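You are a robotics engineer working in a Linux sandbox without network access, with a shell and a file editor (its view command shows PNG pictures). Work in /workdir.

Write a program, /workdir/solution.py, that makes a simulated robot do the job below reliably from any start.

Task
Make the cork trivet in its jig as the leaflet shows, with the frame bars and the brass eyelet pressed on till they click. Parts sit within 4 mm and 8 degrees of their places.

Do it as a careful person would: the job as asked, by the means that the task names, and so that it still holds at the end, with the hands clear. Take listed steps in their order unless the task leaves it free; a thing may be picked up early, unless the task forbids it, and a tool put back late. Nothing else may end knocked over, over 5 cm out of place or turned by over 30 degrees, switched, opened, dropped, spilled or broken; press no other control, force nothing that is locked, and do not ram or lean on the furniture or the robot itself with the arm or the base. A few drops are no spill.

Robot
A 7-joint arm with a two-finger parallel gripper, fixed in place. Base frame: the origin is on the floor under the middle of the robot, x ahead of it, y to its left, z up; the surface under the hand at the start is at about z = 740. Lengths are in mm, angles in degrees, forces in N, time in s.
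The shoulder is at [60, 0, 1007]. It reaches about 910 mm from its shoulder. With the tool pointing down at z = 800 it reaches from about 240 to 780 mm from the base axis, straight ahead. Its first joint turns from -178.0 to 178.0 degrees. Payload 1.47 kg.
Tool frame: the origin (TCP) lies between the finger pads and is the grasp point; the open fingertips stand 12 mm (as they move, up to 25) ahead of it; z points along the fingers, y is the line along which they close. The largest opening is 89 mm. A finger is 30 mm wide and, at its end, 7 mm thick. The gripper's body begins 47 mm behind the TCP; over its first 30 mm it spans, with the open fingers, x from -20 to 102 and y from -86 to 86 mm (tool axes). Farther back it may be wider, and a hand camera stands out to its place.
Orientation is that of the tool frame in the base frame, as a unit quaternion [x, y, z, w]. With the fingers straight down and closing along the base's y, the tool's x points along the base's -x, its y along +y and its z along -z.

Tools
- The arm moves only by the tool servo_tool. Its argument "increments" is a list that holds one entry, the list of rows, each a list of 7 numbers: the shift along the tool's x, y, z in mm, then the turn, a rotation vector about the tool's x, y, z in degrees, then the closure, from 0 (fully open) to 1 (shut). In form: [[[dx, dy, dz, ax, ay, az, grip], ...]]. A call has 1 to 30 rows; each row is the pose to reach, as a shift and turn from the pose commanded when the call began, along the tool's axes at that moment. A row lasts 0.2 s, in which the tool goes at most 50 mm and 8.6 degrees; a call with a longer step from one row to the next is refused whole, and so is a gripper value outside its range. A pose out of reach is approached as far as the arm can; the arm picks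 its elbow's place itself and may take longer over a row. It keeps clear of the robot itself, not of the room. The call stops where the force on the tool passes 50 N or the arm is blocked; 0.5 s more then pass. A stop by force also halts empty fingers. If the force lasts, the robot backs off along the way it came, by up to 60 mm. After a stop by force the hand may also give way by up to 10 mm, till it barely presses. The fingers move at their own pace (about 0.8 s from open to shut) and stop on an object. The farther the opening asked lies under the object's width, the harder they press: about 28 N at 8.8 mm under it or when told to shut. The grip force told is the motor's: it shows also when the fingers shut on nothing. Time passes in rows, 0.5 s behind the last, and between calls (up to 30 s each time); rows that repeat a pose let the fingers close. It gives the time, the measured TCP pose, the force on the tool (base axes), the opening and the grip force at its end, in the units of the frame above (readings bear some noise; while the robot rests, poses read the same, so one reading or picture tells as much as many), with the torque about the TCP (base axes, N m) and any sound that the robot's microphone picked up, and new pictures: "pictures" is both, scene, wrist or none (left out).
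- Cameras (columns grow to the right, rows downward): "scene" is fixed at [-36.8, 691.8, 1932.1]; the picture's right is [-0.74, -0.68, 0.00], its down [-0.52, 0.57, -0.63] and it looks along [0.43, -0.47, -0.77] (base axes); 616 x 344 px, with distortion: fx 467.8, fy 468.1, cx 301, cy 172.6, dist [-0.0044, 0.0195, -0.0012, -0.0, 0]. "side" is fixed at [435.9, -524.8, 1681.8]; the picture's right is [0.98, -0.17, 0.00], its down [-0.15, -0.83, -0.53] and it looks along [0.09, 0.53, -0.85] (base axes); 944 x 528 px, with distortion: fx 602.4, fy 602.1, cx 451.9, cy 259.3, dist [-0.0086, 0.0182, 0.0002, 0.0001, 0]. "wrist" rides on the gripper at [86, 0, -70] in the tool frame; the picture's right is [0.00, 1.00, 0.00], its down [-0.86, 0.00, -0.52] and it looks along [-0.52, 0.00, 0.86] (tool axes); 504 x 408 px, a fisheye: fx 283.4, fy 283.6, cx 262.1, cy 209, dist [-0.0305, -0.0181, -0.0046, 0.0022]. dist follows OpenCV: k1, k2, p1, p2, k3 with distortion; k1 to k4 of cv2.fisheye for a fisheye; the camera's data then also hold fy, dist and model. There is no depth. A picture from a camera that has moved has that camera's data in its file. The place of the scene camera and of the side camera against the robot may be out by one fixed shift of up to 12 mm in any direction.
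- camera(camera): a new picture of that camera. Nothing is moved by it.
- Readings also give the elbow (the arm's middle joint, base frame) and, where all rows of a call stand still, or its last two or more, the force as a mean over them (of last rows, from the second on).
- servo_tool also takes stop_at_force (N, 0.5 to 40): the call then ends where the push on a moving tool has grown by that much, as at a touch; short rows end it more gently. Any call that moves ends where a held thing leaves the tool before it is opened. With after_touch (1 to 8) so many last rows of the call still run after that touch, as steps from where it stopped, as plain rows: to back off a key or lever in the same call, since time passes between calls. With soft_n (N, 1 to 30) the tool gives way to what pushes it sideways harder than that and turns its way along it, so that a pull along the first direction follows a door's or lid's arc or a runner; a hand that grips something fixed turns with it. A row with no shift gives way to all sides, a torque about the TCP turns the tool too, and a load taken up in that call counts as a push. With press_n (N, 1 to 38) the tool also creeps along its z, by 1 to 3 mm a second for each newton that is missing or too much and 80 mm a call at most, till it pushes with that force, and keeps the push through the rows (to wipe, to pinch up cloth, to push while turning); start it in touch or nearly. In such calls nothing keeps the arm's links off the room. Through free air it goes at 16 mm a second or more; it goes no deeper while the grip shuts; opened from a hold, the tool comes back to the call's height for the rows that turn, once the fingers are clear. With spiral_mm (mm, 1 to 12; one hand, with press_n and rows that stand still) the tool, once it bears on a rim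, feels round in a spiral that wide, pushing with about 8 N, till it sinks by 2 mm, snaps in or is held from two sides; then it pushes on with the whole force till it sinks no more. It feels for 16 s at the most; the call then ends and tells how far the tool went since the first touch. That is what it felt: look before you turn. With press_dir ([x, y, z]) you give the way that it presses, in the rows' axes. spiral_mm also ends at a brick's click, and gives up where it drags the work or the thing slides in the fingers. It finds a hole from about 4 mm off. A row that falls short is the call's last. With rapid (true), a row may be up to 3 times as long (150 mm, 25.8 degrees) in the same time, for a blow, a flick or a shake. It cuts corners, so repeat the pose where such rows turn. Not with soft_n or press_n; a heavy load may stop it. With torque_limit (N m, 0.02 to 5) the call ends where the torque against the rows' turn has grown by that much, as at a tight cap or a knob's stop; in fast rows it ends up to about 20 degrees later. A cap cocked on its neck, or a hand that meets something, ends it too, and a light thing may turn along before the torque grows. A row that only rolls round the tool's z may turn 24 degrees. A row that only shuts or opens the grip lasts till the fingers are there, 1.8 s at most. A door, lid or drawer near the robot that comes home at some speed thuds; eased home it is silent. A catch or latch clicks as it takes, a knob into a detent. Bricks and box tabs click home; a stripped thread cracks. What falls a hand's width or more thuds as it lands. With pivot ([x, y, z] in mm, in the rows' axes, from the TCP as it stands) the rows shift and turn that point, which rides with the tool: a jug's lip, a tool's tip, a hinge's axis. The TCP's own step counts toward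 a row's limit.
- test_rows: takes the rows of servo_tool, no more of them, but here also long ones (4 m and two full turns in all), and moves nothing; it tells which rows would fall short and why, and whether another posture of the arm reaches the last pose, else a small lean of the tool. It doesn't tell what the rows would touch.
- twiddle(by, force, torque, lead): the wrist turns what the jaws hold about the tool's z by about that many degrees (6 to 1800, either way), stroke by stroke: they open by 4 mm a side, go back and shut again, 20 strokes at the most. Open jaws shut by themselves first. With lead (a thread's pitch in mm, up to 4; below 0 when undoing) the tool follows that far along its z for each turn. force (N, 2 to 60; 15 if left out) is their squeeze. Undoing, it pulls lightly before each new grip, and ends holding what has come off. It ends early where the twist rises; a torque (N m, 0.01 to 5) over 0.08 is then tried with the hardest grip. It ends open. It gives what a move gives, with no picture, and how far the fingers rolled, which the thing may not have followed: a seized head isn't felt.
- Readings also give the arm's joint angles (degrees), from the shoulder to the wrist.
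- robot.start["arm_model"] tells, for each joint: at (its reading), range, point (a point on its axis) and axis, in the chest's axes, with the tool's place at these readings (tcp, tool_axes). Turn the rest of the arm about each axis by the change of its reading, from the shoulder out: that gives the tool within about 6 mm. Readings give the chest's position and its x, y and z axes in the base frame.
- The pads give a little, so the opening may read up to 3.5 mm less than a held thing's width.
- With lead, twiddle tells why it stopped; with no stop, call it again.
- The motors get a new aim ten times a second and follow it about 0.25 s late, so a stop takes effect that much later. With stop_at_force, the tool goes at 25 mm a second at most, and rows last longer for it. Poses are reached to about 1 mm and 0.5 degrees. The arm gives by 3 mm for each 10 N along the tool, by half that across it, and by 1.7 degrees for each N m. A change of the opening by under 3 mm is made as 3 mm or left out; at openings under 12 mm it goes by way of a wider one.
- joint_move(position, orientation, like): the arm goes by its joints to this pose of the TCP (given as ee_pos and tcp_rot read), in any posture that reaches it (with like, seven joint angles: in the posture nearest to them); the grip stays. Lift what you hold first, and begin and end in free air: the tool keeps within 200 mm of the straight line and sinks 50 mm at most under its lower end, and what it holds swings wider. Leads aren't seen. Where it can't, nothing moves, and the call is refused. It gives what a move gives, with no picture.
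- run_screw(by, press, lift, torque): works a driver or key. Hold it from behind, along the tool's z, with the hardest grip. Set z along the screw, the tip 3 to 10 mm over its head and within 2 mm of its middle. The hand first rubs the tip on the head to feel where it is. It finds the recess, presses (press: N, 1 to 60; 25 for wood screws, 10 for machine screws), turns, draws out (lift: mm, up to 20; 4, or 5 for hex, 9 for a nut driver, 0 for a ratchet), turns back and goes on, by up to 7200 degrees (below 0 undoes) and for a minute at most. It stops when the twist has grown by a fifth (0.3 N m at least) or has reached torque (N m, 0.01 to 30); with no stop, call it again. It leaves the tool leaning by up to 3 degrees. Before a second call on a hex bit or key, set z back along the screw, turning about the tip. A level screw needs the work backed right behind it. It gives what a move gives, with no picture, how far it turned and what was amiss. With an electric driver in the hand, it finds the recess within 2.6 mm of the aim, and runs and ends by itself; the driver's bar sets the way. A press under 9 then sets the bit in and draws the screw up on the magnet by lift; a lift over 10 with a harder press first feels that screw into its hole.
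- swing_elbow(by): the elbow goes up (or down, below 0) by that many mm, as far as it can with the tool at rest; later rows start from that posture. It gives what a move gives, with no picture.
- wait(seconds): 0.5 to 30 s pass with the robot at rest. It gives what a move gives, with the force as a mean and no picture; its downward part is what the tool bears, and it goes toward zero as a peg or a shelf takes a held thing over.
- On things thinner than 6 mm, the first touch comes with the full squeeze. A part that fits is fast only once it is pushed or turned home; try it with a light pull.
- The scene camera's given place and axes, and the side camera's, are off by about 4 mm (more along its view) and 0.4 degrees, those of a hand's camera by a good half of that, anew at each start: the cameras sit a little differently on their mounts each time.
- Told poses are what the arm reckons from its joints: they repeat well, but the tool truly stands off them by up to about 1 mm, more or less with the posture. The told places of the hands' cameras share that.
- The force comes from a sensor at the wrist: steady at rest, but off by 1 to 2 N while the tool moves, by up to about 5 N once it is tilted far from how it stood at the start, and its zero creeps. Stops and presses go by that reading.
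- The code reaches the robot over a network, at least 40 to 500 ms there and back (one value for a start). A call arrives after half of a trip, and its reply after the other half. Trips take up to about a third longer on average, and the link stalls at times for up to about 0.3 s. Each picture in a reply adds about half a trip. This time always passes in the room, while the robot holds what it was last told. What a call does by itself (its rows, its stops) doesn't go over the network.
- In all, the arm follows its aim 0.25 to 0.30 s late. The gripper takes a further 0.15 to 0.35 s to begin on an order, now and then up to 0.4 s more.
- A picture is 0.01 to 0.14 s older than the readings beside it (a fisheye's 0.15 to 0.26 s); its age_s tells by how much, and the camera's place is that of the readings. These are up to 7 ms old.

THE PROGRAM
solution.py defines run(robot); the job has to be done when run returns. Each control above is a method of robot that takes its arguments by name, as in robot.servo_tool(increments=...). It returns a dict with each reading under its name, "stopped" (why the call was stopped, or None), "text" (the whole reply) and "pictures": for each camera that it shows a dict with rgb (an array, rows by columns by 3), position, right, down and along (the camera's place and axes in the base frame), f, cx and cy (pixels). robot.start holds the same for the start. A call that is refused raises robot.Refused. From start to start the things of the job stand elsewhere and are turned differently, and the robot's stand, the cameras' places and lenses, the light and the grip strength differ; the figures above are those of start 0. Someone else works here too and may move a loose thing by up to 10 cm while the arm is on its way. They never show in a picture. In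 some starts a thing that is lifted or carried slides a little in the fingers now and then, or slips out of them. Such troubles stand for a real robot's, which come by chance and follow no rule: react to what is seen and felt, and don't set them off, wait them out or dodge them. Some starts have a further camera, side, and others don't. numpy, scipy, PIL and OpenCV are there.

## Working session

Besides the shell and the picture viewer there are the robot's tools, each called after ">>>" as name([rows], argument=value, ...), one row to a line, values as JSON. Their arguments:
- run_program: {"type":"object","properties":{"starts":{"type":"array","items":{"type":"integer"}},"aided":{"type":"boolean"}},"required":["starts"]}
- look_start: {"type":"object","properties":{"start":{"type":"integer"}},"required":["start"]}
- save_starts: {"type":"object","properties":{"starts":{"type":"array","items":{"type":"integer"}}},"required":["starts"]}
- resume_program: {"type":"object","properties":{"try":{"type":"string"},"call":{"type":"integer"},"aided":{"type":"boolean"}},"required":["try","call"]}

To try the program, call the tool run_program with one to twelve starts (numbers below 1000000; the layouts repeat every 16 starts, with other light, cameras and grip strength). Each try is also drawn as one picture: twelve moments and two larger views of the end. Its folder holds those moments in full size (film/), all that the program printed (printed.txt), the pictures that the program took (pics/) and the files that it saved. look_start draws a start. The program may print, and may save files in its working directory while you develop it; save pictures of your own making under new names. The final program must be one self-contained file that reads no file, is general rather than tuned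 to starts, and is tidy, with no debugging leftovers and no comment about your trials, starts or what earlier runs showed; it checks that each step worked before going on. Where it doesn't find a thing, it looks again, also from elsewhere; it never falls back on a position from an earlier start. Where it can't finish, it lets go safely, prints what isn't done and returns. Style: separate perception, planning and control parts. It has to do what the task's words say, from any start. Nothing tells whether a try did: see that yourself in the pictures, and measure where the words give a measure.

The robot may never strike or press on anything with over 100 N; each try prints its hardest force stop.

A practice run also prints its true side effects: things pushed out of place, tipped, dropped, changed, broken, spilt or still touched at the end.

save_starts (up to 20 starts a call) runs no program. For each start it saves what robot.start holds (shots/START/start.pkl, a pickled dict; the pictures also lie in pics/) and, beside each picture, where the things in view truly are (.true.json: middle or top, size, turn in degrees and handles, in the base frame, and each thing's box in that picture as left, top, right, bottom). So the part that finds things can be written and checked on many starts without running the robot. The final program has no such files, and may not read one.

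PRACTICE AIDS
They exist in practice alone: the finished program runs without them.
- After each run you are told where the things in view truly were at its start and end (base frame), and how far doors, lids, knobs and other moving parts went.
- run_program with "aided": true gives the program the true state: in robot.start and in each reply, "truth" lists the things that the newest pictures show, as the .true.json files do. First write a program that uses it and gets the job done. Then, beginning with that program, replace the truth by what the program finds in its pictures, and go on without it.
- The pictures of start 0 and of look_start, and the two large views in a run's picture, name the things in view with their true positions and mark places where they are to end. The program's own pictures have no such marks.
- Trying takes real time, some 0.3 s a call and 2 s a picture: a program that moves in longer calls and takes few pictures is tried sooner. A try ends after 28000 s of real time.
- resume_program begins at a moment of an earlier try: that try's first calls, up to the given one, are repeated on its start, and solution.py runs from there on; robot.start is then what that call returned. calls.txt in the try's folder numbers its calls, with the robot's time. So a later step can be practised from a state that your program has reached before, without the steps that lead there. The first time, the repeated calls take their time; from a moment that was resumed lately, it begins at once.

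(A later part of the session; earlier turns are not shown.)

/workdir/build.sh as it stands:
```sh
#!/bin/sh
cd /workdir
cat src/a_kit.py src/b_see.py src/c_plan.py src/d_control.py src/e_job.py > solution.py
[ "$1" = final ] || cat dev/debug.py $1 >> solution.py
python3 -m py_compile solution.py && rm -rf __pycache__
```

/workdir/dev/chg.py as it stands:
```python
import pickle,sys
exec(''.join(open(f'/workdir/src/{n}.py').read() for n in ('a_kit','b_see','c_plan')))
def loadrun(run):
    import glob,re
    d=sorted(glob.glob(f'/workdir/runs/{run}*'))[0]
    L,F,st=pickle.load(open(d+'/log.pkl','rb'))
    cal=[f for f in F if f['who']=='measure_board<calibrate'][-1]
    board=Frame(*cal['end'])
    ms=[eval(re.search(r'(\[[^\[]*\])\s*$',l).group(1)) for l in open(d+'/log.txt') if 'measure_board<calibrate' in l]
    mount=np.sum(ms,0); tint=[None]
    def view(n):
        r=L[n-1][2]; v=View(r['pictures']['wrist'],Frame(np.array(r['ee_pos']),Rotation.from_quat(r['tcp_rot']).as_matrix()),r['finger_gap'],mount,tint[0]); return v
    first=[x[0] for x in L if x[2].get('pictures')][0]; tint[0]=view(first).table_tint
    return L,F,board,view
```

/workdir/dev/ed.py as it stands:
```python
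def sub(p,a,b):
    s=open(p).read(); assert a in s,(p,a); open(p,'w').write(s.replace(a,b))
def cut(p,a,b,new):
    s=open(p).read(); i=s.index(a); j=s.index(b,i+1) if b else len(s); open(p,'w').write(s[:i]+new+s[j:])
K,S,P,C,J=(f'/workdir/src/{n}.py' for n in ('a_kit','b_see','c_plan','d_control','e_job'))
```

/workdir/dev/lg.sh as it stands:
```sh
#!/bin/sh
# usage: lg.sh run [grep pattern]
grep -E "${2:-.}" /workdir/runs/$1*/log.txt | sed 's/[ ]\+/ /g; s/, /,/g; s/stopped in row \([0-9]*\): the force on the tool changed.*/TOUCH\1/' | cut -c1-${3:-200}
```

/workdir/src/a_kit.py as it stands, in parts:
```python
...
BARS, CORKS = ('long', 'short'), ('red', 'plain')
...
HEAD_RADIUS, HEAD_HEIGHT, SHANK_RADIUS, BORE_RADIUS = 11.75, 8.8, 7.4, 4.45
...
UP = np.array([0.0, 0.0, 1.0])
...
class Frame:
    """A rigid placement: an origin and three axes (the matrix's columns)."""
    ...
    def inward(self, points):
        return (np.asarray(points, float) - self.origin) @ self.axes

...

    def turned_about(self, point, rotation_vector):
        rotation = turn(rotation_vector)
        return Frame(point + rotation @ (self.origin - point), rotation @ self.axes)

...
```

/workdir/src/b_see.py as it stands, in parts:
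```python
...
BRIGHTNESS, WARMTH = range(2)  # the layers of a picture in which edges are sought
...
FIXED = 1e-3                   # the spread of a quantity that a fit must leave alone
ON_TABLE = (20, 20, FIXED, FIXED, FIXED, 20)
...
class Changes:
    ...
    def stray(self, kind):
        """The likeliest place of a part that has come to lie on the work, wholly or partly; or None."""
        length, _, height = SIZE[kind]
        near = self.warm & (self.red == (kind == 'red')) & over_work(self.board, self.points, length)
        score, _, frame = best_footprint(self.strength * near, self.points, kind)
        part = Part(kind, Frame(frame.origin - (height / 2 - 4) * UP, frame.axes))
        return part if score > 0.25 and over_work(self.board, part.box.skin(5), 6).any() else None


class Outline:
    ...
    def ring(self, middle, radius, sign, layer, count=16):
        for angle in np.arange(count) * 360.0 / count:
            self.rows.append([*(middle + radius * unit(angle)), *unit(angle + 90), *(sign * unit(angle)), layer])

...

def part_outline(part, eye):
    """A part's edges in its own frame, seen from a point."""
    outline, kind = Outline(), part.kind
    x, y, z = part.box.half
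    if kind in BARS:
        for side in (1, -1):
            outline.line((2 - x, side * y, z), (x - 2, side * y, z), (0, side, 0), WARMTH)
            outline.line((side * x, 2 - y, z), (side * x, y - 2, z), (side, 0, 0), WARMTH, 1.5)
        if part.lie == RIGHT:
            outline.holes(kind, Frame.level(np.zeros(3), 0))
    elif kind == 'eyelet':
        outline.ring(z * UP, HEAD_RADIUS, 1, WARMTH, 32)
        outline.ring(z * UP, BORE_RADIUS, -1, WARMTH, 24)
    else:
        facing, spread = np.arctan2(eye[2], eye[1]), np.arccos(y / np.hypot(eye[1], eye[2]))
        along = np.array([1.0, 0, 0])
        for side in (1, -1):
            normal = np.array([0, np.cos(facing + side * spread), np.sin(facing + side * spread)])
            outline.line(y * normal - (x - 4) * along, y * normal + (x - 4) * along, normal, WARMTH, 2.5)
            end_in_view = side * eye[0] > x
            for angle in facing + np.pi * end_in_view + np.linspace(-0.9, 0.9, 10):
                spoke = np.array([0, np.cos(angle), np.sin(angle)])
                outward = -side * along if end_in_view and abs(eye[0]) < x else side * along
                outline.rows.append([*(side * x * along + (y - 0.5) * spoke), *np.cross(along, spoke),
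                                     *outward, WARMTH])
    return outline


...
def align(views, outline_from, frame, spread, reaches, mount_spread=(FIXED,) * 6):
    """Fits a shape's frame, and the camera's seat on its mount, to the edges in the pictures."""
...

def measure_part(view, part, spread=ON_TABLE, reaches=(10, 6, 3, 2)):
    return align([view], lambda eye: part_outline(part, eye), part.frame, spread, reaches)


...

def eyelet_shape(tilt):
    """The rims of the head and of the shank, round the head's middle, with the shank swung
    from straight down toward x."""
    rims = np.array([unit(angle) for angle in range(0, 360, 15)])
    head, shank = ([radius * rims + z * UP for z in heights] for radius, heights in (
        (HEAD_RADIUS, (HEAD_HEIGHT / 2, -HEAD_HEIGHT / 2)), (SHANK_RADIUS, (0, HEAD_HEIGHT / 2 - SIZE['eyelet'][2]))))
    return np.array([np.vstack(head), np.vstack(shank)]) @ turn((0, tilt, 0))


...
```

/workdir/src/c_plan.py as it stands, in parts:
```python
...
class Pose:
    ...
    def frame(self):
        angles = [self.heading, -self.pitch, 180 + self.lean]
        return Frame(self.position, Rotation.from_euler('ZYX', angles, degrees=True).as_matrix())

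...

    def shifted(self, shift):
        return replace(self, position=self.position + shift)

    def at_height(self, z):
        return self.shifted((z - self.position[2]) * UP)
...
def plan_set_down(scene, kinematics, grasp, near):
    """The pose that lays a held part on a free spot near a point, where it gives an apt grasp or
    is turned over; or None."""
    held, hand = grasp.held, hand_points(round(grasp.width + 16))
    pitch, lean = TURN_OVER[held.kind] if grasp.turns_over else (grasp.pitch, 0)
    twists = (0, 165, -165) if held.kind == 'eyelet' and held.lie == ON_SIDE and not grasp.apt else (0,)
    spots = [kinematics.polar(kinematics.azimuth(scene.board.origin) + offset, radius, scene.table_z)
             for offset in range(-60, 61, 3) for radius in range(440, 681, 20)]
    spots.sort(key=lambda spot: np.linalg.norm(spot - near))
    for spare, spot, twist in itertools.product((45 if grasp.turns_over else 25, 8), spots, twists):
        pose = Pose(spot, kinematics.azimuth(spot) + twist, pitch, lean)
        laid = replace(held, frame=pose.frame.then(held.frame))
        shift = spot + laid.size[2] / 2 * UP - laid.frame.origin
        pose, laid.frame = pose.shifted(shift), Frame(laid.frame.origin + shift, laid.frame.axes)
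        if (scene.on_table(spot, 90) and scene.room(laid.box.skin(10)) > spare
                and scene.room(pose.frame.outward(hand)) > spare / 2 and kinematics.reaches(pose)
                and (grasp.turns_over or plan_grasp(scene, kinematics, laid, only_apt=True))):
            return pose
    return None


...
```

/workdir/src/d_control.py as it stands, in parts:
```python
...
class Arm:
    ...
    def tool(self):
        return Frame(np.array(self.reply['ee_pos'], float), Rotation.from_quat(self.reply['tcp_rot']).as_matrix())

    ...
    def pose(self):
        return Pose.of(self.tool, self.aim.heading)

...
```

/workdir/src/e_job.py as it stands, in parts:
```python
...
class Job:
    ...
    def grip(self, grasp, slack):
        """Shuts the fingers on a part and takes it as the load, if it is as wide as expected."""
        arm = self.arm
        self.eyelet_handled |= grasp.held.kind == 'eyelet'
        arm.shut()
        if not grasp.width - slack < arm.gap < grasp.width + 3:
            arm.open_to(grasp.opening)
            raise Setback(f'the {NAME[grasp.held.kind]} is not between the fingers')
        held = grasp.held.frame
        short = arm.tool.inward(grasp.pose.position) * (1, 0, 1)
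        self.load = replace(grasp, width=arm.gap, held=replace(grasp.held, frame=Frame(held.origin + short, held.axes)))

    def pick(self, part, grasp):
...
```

```bash
cd /workdir && cat > /tmp/e.py <<'EOF'
exec(open('/workdir/dev/ed.py').read())
sub(S,'''def part_outline(part, eye):
    """A part's edges in its own frame, seen from a point."""''','''def part_outline(part, eye, held):
    """A part's edges in its own frame, seen from a point."""''')
sub(S,'''        outline.ring(z * UP, HEAD_RADIUS, 1, WARMTH, 32)
        outline.ring(z * UP, BORE_RADIUS, -1, WARMTH, 24)
''','''        dark_chamfer = 0.55 if held else 0.25  # it mirrors the black fingers
        outline.ring(z * UP, HEAD_RADIUS - dark_chamfer, 1, WARMTH, 32)
        outline.ring(z * UP, BORE_RADIUS + dark_chamfer, -1, WARMTH, 24)
''')
cut(S,'def measure_part','def eyelet_shape','''def measure_part(view, part):
    return align([view], lambda eye: part_outline(part, eye, False), part.frame, ON_TABLE, (10, 6, 3, 2))


def measure_held(view, part):
    """A part in the fingers. A bar or an eyelet is also sought where it may have slid to; a cork
    rolls into its pocket by itself."""
    if part.kind in CORKS:
        slides, spread = (0,), (FIXED, 1, FIXED, FIXED, FIXED, FIXED)
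    else:
        slides = (0, 3, -3, 6, -6)
        spread = (3, 1.5, 0.5, FIXED, 0.5, 2) if part.kind in BARS else (2, 2, FIXED, FIXED, FIXED, FIXED)
    fits = [align([view], lambda eye: part_outline(part, eye, True), part.frame.shifted(slide * view.tool.axes[:, 0]),
                  spread, (5, 3, 2)) for slide in slides]
    return max(fits, key=lambda fit: fit.support + 0.08 * (fit is fits[0]))


''')
sub(K,'''    def turned_about(''','''    def shifted(self, shift):
        return Frame(self.origin + shift, self.axes)

    def turned_about(''')
sub(S,"Frame(frame.origin - (height / 2 - 4) * UP, frame.axes)","frame.shifted((4 - height / 2) * UP)")
sub(P,"Frame(laid.frame.origin + shift, laid.frame.axes)","laid.frame.shifted(shift)")
sub(J,'''        held = grasp.held.frame
        short = arm.tool.inward(grasp.pose.position) * (1, 0, 1)
        self.load = replace(grasp, width=arm.gap, held=replace(grasp.held, frame=Frame(held.origin + short, held.axes)))
''','''        shortfall = arm.tool.inward(grasp.pose.position) * (1, 0, 1)
        held = replace(grasp.held, frame=grasp.held.frame.shifted(shortfall))
        self.load = replace(grasp, width=arm.gap, held=held)
''')
EOF
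python3 /tmp/e.py && python3 dev/theld.py | grep eyelet; for r in runs/01[0148]*; do echo -n "$(basename $r): "; awk '/ insert<fill/{if(k)printf "%s%d ",w,k; k=0;w=p} /measure_held/{p=$3} /rub_to/{k++} END{if(k)printf "%s%d",w,k; print ""}' $r/log.txt; done;  sh dev/lg.sh 014_start44 'line_up|held|calibrate.*sup| insert<|open_to<ins' 150 | sed 's/J \[[^]]*\]//' | head -22
```

```text
('eyelet', 'a5') xy 50/90/max [0.8 0.8 0.9] z [0. 0.] sup [0.82 0.96]
('eyelet', 'all') xy 50/90/max [1.5 2.2 2.6] z [2. 2.] sup [0.78 0.95]
('eyelet', 'none') xy 50/90/max [0.8 0.8 0.9] z [0. 0.] sup [0.82 0.96]
('eyelet', 'x3') xy 50/90/max [0.8 0.8 0.9] z [0. 0.] sup [0.82 0.96]
('eyelet', 'x6') xy 50/90/max [0.8 0.8 0.9] z [0. 0.] sup [0.82 0.96]
('eyelet', 'z3') xy 50/90/max [2.5 3.2 3.5] z [3. 3.] sup [0.76 0.93]
010_start32: 
010_start33: 
010_start35: 
010_start36: 
010_start37: long1 short6 
010_start38: long2
010_start39: long4 
010_start40: long1 
011_start33: short3 
011_start35: 
011_start38: long2 
011_start39: short1 
014_start44: short3 
014_start45: 
014_start46: eyelet1
014_start47: 
018_start44: short5 
018_start45: long1 
018_start46: short1 
 FIT measure_board<calibrate d [4.61,-0.49,0.0] [0.0,0.0,0.5] sup 0.98 at [624.2,241.9,740.0] -85.5 [-1.97,1.0,3.93,0.18,0.05,0.11]
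 FIT measure_board<calibrate d [-0.0,-0.0,0.0] [0.0,0.0,0.01] sup 0.98 at [624.2,241.9,739.9] -85.5 [-0.0,-0.03,0.05,0.0,0.0,-0.0]
 36 t 101.7 travel<look_from<line_up [687.8,247.3,817.0] [94.2,-0.2,0.0] F [-0.5,0.1,-0.2] g 17.9  PIC 
 FIT measure_part<measure_held long d [0.97,-0.25,0.91] [-0.0,-0.37,0.04] sup 0.86 at [688.0,247.9,793.1] 94.3 
 FIT measure_board<line_up d [0.43,0.54,0.0] [0.0,0.0,0.02] sup 0.93 at [624.7,241.5,739.9] -85.5 
 37 t 103.0 insert<fill<next_step [687.7,246.0,798.1] [94.2,-0.2,0.0] F [-0.3,0.1,-0.4] g 17.9  
 39 t 106.5 open_to<insert<fill [688.0,245.7,786.4] [94.6,-0.2,0.0] F [-0.5,0.2,0.1] g 26.9  
 60 t 154.3 travel<look_from<line_up [561.1,236.8,818.4] [94.3,-0.2,0.0] F [0.1,0.1,-0.1] g 17.9  PIC 
 FIT measure_part<measure_held long d [0.57,-0.06,0.11] [0.0,-0.08,-0.04] sup 0.89 at [561.1,237.3,793.6] 94.3 
 FIT measure_board<line_up d [-0.04,-0.05,0.0] [0.0,0.0,-0.13] sup 0.89 at [624.7,241.5,739.9] -85.6 
 61 t 155.6 insert<fill<next_step [560.6,235.9,799.1] [94.3,-0.2,0.0] F [-0.2,0.4,-0.2] g 17.9  
 63 t 159.1 open_to<insert<fill [560.6,236.3,787.1] [94.3,-0.2,0.0] F [-0.3,0.1,0.2] g 26.9  
 75 t 186.6 travel<look_from<line_up [619.8,305.2,817.9] [4.4,0.1,-0.0] F [0.1,0.5,0.0] g 17.9  PIC 
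 FIT measure_part<measure_held short d [-0.05,-0.37,0.12] [-0.0,-0.07,-0.09] sup 0.84 at [620.0,304.8,793.3] 4.3 
 FIT measure_board<line_up d [0.19,0.02,0.0] [0.0,0.0,-0.03] sup 0.91 at [624.7,241.3,739.9] -85.6 
 76 t 188.0 insert<fill<next_step [619.9,305.3,801.2] [4.4,0.1,-0.0] F [-0.3,0.0,-0.1] g 17.9  
 84 t 199.2 open_to<insert<fill [619.3,303.6,786.8] [4.5,0.2,-0.2] F [-0.2,0.1,0.3] g 26.9  
 96 t 226.7 travel<look_from<line_up [629.0,177.9,817.9] [4.5,0.2,0.2] F [0.0,0.4,0.0] g 17.9  PIC 
 FIT measure_part<measure_held short d [0.1,-0.35,0.04] [-0.0,0.18,-0.13] sup 0.7 at [629.6,177.7,793.5] 4.3 
 FIT measure_board<line_up d [0.06,0.02,0.0] [0.0,0.0,0.21] sup 0.91 at [624.7,241.3,739.9] -85.4 
 97 t 228.0 insert<fill<next_step [629.3,178.3,801.8] [4.9,0.4,-0.2] F [0.0,0.3,0.1] g 17.9  
 99 t 231.9 open_to<insert<fill [628.7,178.3,787.0] [4.9,0.4,-0.2] F [-0.3,-0.1,0.0] g 26.9  
```

```bash
cd /workdir && ./build.sh && rm -f runs/018*/log.pkl runs/00[3-8]*/log.pkl
```

```text
(no output)
```

>>> run_program(starts=[58,59,49,55,57,52])

```text
start 58: the program ran to its end; ended at 572 s after 212 calls; force stops 0; side effects: none; picture: runs/019_start58/film.png
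truly, at the start (base frame, mm): red stained cork middle [503.0, -189.0, 752.0], turned -119.0 degrees; red stained cork middle [564.0, -321.0, 752.0], turned -116.0 degrees; red stained cork middle [619.0, -332.0, 752.0], turned -97.0 degrees; red stained cork middle [739.0, -173.0, 752.0], turned -70.0 degrees; plain cork middle [504.0, -267.0, 752.0], turned -71.0 degrees; plain cork middle [577.0, -193.0, 752.0], turned -122.0 degrees; plain cork middle [678.0, -254.0, 752.0], turned -79.0 degrees; plain cork middle [670.0, -354.0, 752.0], turned -100.0 degrees; long frame bar middle [530.0, 190.0, 748.0], turned 88.0 degrees; short frame bar middle [728.0, 255.0, 748.0], turned -98.0 degrees; long frame bar middle [783.0, -31.0, 748.0], turned -113.0 degrees; short frame bar middle [560.0, 299.0, 748.0], turned 71.0 degrees; brass eyelet middle [746.0, 85.0, 748.0], turned -28.0 degrees; trivet board middle [641.0, -36.0, 751.0], turned -97.0 degrees
truly, at the end (base frame, mm): red stained cork middle [655.0, -39.0, 761.0], turned -98.0 degrees; red stained cork middle [607.0, 27.0, 761.0], turned -98.0 degrees; red stained cork middle [634.0, 23.0, 761.0], turned -98.0 degrees; red stained cork middle [683.0, -41.0, 761.0], turned 82.0 degrees; plain cork middle [611.0, -46.0, 761.0], turned -8.0 degrees; plain cork middle [678.0, 31.0, 761.0], turned -8.0 degrees; plain cork middle [674.0, 3.0, 761.0], turned -8.0 degrees; plain cork middle [614.0, -19.0, 761.0], turned -8.0 degrees; long frame bar middle [581.0, 1.0, 757.0], turned 82.0 degrees; short frame bar middle [653.0, 56.0, 757.0], turned -97.0 degrees; long frame bar middle [708.0, -16.0, 757.0], turned -98.0 degrees; short frame bar middle [636.0, -71.0, 757.0], turned 82.0 degrees; brass eyelet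 middle [630.0, -111.0, 750.0], turned -47.0 degrees; trivet board middle [641.0, -36.0, 751.0], turned -98.0 degrees
The trivet is made.

start 59: the program ran to its end; ended at 626 s after 243 calls; force stops 0; side effects: none; picture: runs/019_start59/film.png
truly, at the start (base frame, mm): red stained cork middle [504.0, -211.0, 752.0], turned -126.0 degrees; red stained cork middle [561.0, -346.0, 752.0], turned -95.0 degrees; red stained cork middle [648.0, -334.0, 752.0], turned -109.0 degrees; red stained cork middle [751.0, -207.0, 752.0], turned -103.0 degrees; plain cork middle [414.0, -250.0, 752.0], turned -126.0 degrees; plain cork middle [581.0, -218.0, 752.0], turned -66.0 degrees; plain cork middle [679.0, -249.0, 752.0], turned -100.0 degrees; plain cork middle [721.0, -315.0, 752.0], turned -141.0 degrees; long frame bar middle [850.0, 315.0, 748.0], turned -163.0 degrees; short frame bar middle [630.0, 329.0, 748.0], turned -5.0 degrees; long frame bar middle [777.0, 146.0, 748.0], turned 90.0 degrees; short frame bar middle [557.0, -10.0, 748.0], turned 146.0 degrees; brass eyelet middle [683.0, 188.0, 748.0], turned 81.0 degrees
truly, at the end (base frame, mm): red stained cork middle [724.0, -61.0, 761.0], turned -105.0 degrees; red stained cork middle [657.0, 19.0, 761.0], turned -105.0 degrees; red stained cork middle [697.0, -52.0, 761.0], turned -105.0 degrees; red stained cork middle [682.0, 10.0, 761.0], turned -105.0 degrees; plain cork middle [651.0, -55.0, 761.0], turned -15.0 degrees; plain cork middle [728.0, 12.0, 761.0], turned -15.0 degrees; plain cork middle [720.0, -15.0, 761.0], turned -14.0 degrees; plain cork middle [659.0, -28.0, 761.0], turned -14.0 degrees; long frame bar middle [628.0, -5.0, 757.0], turned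 -105.0 degrees; short frame bar middle [673.0, -83.0, 757.0], turned -105.0 degrees; long frame bar middle [752.0, -38.0, 757.0], turned 75.0 degrees; short frame bar middle [706.0, 41.0, 757.0], turned 75.0 degrees; brass eyelet middle [663.0, -123.0, 750.0], turned 64.0 degrees; trivet board middle [683.0, -49.0, 751.0], turned -105.0 degrees
The trivet is made.

start 49: the program ran to its end; ended at 583 s after 232 calls; force stops 0; side effects: none; picture: runs/019_start49/film.png
truly, at the start (base frame, mm): red stained cork middle [493.0, -215.0, 752.0], turned -130.0 degrees; red stained cork middle [596.0, -436.0, 752.0], turned -109.0 degrees; red stained cork middle [661.0, -464.0, 752.0], turned -95.0 degrees; red stained cork middle [749.0, -300.0, 752.0], turned -111.0 degrees; plain cork middle [395.0, -343.0, 752.0], turned -108.0 degrees; plain cork middle [596.0, -357.0, 752.0], turned -59.0 degrees; plain cork middle [593.0, -280.0, 752.0], turned -106.0 degrees; plain cork middle [714.0, -481.0, 752.0], turned -111.0 degrees; long frame bar middle [423.0, -32.0, 748.0], turned -138.0 degrees; short frame bar middle [727.0, 240.0, 748.0], turned -42.0 degrees; long frame bar middle [680.0, 56.0, 748.0], turned -23.0 degrees; short frame bar middle [629.0, 279.0, 748.0], turned 142.0 degrees; brass eyelet middle [607.0, 192.0, 748.0], turned 164.0 degrees
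truly, at the end (base frame, mm): red stained cork middle [698.0, -144.0, 761.0], turned -98.0 degrees; red stained cork middle [670.0, -141.0, 761.0], turned -98.0 degrees; red stained cork middle [649.0, -82.0, 761.0], turned -98.0 degrees; red stained cork middle [621.0, -79.0, 761.0], turned -98.0 degrees; plain cork middle [625.0, -150.0, 761.0], turned 172.0 degrees; plain cork middle [689.0, -102.0, 761.0], turned 172.0 degrees; plain cork middle [695.0, -74.0, 761.0], turned -8.0 degrees; plain cork middle [627.0, -122.0, 761.0], turned 172.0 degrees; long frame bar middle [596.0, -103.0, 757.0], turned 82.0 degrees; short frame bar middle [668.0, -48.0, 757.0], turned -98.0 degrees; long frame bar middle [723.0, -121.0, 757.0], turned -98.0 degrees; short frame bar middle [650.0, -175.0, 757.0], turned 82.0 degrees; brass eyelet middle [645.0, -216.0, 750.0], turned 126.0 degrees; trivet board middle [655.0, -140.0, 751.0], turned -98.0 degrees
The trivet is made.

start 55: the program ran to its end; ended at 610 s after 244 calls; force stops 0; side effects: none; picture: runs/019_start55/film.png
truly, at the start (base frame, mm): red stained cork middle [459.0, -238.0, 752.0], turned -83.0 degrees; red stained cork middle [543.0, -357.0, 752.0], turned -91.0 degrees; red stained cork middle [621.0, -345.0, 752.0], turned -74.0 degrees; red stained cork middle [702.0, -274.0, 752.0], turned -100.0 degrees; plain cork middle [488.0, -327.0, 752.0], turned -94.0 degrees; plain cork middle [579.0, -254.0, 752.0], turned -72.0 degrees; plain cork middle [647.0, -232.0, 752.0], turned -84.0 degrees; plain cork middle [687.0, -357.0, 752.0], turned -93.0 degrees; long frame bar middle [449.0, 96.0, 748.0], turned 84.0 degrees; short frame bar middle [749.0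, 191.0, 748.0], turned 81.0 degrees; long frame bar middle [792.0, 380.0, 748.0], turned -166.0 degrees; short frame bar middle [612.0, 95.0, 748.0], turned -87.0 degrees; brass eyelet middle [695.0, 142.0, 748.0], turned -64.0 degrees
truly, at the end (base frame, mm): red stained cork middle [639.0, -54.0, 761.0], turned -96.0 degrees; red stained cork middle [615.0, 4.0, 761.0], turned -96.0 degrees; red stained cork middle [587.0, 6.0, 761.0], turned -95.0 degrees; red stained cork middle [666.0, -59.0, 761.0], turned 84.0 degrees; plain cork middle [593.0, -64.0, 761.0], turned 174.0 degrees; plain cork middle [658.0, -13.0, 761.0], turned -6.0 degrees; plain cork middle [659.0, 14.0, 761.0], turned -6.0 degrees; plain cork middle [596.0, -37.0, 761.0], turned 175.0 degrees; long frame bar middle [690.0, -32.0, 757.0], turned 84.0 degrees; short frame bar middle [620.0, -89.0, 757.0], turned 84.0 degrees; long frame bar middle [563.0, -19.0, 757.0], turned -96.0 degrees; short frame bar middle [633.0, 39.0, 757.0], turned -96.0 degrees; brass eyelet middle [616.0, -130.0, 750.0], turned -84.0 degrees; trivet board middle [624.0, -53.0, 751.0], turned -96.0 degrees
setback 41 the long bar is not where it was seen
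The trivet is made.

start 57: the program ran to its end; ended at 716 s after 259 calls; force stops 0; side effects: none; picture: runs/019_start57/film.png
truly, at the start (base frame, mm): red stained cork middle [365.0, -284.0, 752.0], turned -170.0 degrees; red stained cork middle [290.0, -565.0, 752.0], turned -166.0 degrees; red stained cork middle [353.0, -461.0, 752.0], turned 177.0 degrees; red stained cork middle [451.0, -606.0, 752.0], turned -145.0 degrees; plain cork middle [294.0, -427.0, 752.0], turned -154.0 degrees; plain cork middle [416.0, -390.0, 752.0], turned -159.0 degrees; plain cork middle [380.0, -574.0, 752.0], turned -140.0 degrees; plain cork middle [312.0, -670.0, 752.0], turned 170.0 degrees; long frame bar middle [850.0, -80.0, 748.0], turned -120.0 degrees; short frame bar middle [665.0, -349.0, 748.0], turned -163.0 degrees; long frame bar middle [742.0, -229.0, 748.0], turned 6.0 degrees; short frame bar middle [462.0, -226.0, 748.0], turned 71.0 degrees; brass eyelet middle [728.0, -121.0, 748.0], turned 51.0 degrees
truly, at the end (base frame, mm): red stained cork middle [574.0, -368.0, 761.0], turned -145.0 degrees; red stained cork middle [588.0, -392.0, 761.0], turned -145.0 degrees; red stained cork middle [558.0, -449.0, 761.0], turned -145.0 degrees; red stained cork middle [576.0, -469.0, 761.0], turned -145.0 degrees; plain cork middle [523.0, -420.0, 761.0], turned -55.0 degrees; plain cork middle [624.0, -417.0, 761.0], turned -55.0 degrees; plain cork middle [602.0, -434.0, 761.0], turned -55.0 degrees; plain cork middle [545.0, -403.0, 761.0], turned -55.0 degrees; long frame bar middle [537.0, -367.0, 757.0], turned -145.0 degrees; short frame bar middle [627.0, -383.0, 757.0], turned -145.0 degrees; long frame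 bar middle [610.0, -472.0, 757.0], turned 35.0 degrees; short frame bar middle [521.0, -456.0, 757.0], turned 35.0 degrees; brass eyelet middle [488.0, -479.0, 750.0], turned -5.0 degrees; trivet board middle [550.0, -435.0, 751.0], turned -145.0 degrees
setback 113 the red cork does not lie in its seat
setback 226 the eyelet is not between the fingers
The trivet is made.

start 52: the program ran to its end; ended at 764 s after 296 calls; force stops 0; side effects: none; picture: runs/019_start52/film.png
truly, at the start (base frame, mm): red stained cork middle [421.0, -236.0, 752.0], turned -88.0 degrees; red stained cork middle [456.0, -397.0, 752.0], turned -85.0 degrees; red stained cork middle [579.0, -415.0, 752.0], turned -131.0 degrees; red stained cork middle [750.0, -315.0, 752.0], turned -82.0 degrees; plain cork middle [475.0, -295.0, 752.0], turned -109.0 degrees; plain cork middle [565.0, -341.0, 752.0], turned -93.0 degrees; plain cork middle [650.0, -321.0, 752.0], turned -102.0 degrees; plain cork middle [781.0, -454.0, 752.0], turned -142.0 degrees; long frame bar middle [772.0, 155.0, 748.0], turned -100.0 degrees; short frame bar middle [665.0, -22.0, 748.0], turned -108.0 degrees; long frame bar middle [513.0, -155.0, 748.0], turned -107.0 degrees; short frame bar middle [517.0, 125.0, 748.0], turned 0.0 degrees; brass eyelet middle [545.0, -46.0, 748.0], turned 176.0 degrees
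truly, at the end (base frame, mm): red stained cork middle [707.0, -173.0, 761.0], turned -102.0 degrees; red stained cork middle [635.0, -101.0, 761.0], turned -101.0 degrees; red stained cork middle [679.0, -169.0, 761.0], turned -102.0 degrees; red stained cork middle [662.0, -106.0, 761.0], turned -102.0 degrees; plain cork middle [635.0, -173.0, 761.0], turned 168.0 degrees; plain cork middle [701.0, -129.0, 761.0], turned -12.0 degrees; plain cork middle [706.0, -100.0, 761.0], turned -12.0 degrees; plain cork middle [641.0, -145.0, 761.0], turned 167.0 degrees; long frame bar middle [609.0, -123.0, 757.0], turned 78.0 degrees; short frame bar middle [684.0, -74.0, 757.0], turned -102.0 degrees; long frame bar middle [734.0, -150.0, 757.0], turned -102.0 degrees; short frame bar middle [658.0, -199.0, 757.0], turned -102.0 degrees; brass eyelet middle [650.0, -239.0, 750.0], turned -7.0 degrees; trivet board middle [665.0, -165.0, 751.0], turned -102.0 degrees
setback 46 a move was cut short (stopped in row 10: the held thing left the tool; the 
setback 201 the plain cork is not between the fingers
setback 213 the plain cork is not where it was seen
setback 247 a move was cut short (stopped in row 4: the held thing left the tool; the c
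The trivet is made.
```

```bash
cd /workdir && ls && ls runs | tail -30 && wc -l src/*.py && cat build.sh && cat dev/debug.py
```

```text
bak
build.sh
dev
pics
runs
shots
side0.png
side1.png
side2.png
side3.png
solution.py
src
start0
summ.py
v.png
wrists.png
011_start33
011_start35
011_start38
011_start39
012_start41
012_start42
012_start43
013_start41
013_start44
013_start45
014_start44
014_start45
014_start46
014_start47
015_start19
015_start2
016_start2
016_start20
017_start2
017_start20
017_start22
018_start44
018_start45
018_start46
019_start49
019_start52
019_start55
019_start57
019_start58
019_start59
  203 src/a_kit.py
  515 src/b_see.py
  430 src/c_plan.py
  121 src/d_control.py
  478 src/e_job.py
 1747 total
#!/bin/sh
cd /workdir
cat src/a_kit.py src/b_see.py src/c_plan.py src/d_control.py src/e_job.py > solution.py
[ "$1" = final ] || cat dev/debug.py $1 >> solution.py
python3 -m py_compile solution.py && rm -rf __pycache__


# ---- development logging ----
import pickle as _pk, sys as _sys, traceback as _tb
_LOG=[]; _TXT=[]; _FITS=[]
def _say(*a): _TXT.append(' '.join(str(x) for x in a))
class _Proxy:
    def __init__(s,r): s._r=r; s.start=r.start; s.Refused=r.Refused; s.n=0
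    def __getattr__(s,name):
        fn=getattr(s._r,name)
        def call(**kw):
            f=_sys._getframe(1); names=[]
            while f:
                if f.f_code.co_name not in ('_servo','move','go','run','_run0','<module>','call') and 'self' in f.f_locals and type(f.f_locals['self']).__name__ in('Arm','Job'): names.append(f.f_code.co_name)
                f=f.f_back
            r=fn(**kw); s.n+=1; tag='<'.join(names[:3])
            P=Pose.of(Frame(np.array(r['ee_pos']),Rotation.from_quat(r['tcp_rot']).as_matrix()),0)
            _say(f"{s.n:3d} t{r['time_s']:6.1f} {tag:34s}",r['ee_pos'],P.angles.round(1).tolist(),'F',r['force'],'g',r['finger_gap'],'J',[round(r['joint angles'][i]) for i in (2,4,5,6)],'PIC' if r.get('pictures') else '',r.get('heard') or '',(r['stopped'] or '')[:110])
            if kw.get('spiral_mm'): _say('     ',r['text'][-400:].replace('\n',' | '))
            _LOG.append((s.n,tag,r)); return r
        return call
_align0=align
def align(views,outline_from,frame,spread,reaches,mount_spread=(FIXED,)*6):
    fit=_align0(views,outline_from,frame,spread,reaches,mount_spread)
    d=frame.inverse().then(fit.frame); f=_sys._getframe(1); who=f.f_code.co_name+'<'+f.f_back.f_code.co_name
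    _say('      FIT',who,getattr(f.f_locals.get('part'),'kind',''),'d',d.origin.round(2).tolist(),Rotation.from_matrix(d.axes).as_rotvec(degrees=True).round(2).tolist(),'sup',round(fit.support,2),'at',fit.frame.origin.round(1).tolist(),round(fit.frame.yaw,1),fit.mount.round(2).tolist() if fit.mount.any() else '')
    e=outline_from(frame.inward(views[-1].camera.origin)).arrays()[0]
    _FITS.append(dict(n=_LOG[-1][0] if _LOG else 0,who=who,kind=getattr(f.f_locals.get('part'),'kind',''),px=views[-1].remounted(fit.mount).project(fit.frame.outward(e)),agree=fit.agreeing,start=(frame.origin,frame.axes),end=(fit.frame.origin,fit.frame.axes),cam=(views[-1].camera.origin,views[-1].camera.axes),support=fit.support))
    return fit
_find0=find_parts
def find_parts(*a,**k):
    P=_find0(*a,**k); _say('      PARTS',[(p.kind,*p.frame.origin[:2].round().astype(int).tolist(),round(p.frame.yaw)) for p in P]); return P
_share0=Changes.share_of; _stray0=Changes.stray
def _share(s,p):
    v=_share0(s,p); _TXT[-1]+=f' {p.kind[0]}{v:.2f}' if v>.1 else ''; return v
def _stray(s,k):
    p=_stray0(s,k); sc=best_footprint(s.strength*s.warm*(s.red==(k=='red'))*over_work(s.board,s.points,SIZE[k][0]),s.points,k)
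    _say('      STRAY',k,'h',round(s.points[0,0,2]-s.board.origin[2],1),'score',round(sc[0],2),round(float(sc[1]),2),p and (p.frame.origin.round().tolist(),round(p.frame.yaw),'on board',s.board.inward(p.frame.origin).round().tolist()))
    _FITS.append(dict(n=_LOG[-1][0],who='stray',kind=k,strength=s.strength)); return p
Changes.share_of=_share; Changes.stray=_stray
_lies0=eyelet_as_it_lies
def eyelet_as_it_lies(v,p,z):
    q=_lies0(v,p,z); t=[(t['centre'],t['yaw'],t.get('tilt')) for t in _LOG[-1][2].get('truth',[]) if 'eyelet' in t['name']]
    _say('      LIES',q and (q.lie,q.frame.origin.round(1).tolist(),round(q.frame.yaw)),t); return q
_sb0=Setback.__init__
def _sb(self,*a): _sb0(self,*a); _say('   !!! SETBACK',*a); print('setback',_LOG[-1][0],str(a[0])[:75])
Setback.__init__=_sb
_run0=run
def run(robot):
    try: _run0(_Proxy(robot))
    except Exception: print(_tb.format_exc()[-900:]); _say(_tb.format_exc())
    finally:
        open('log.txt','w').write('\n'.join(_TXT)+'\n'); _pk.dump((_LOG,_FITS,robot.start),open('log.pkl','wb'))
```

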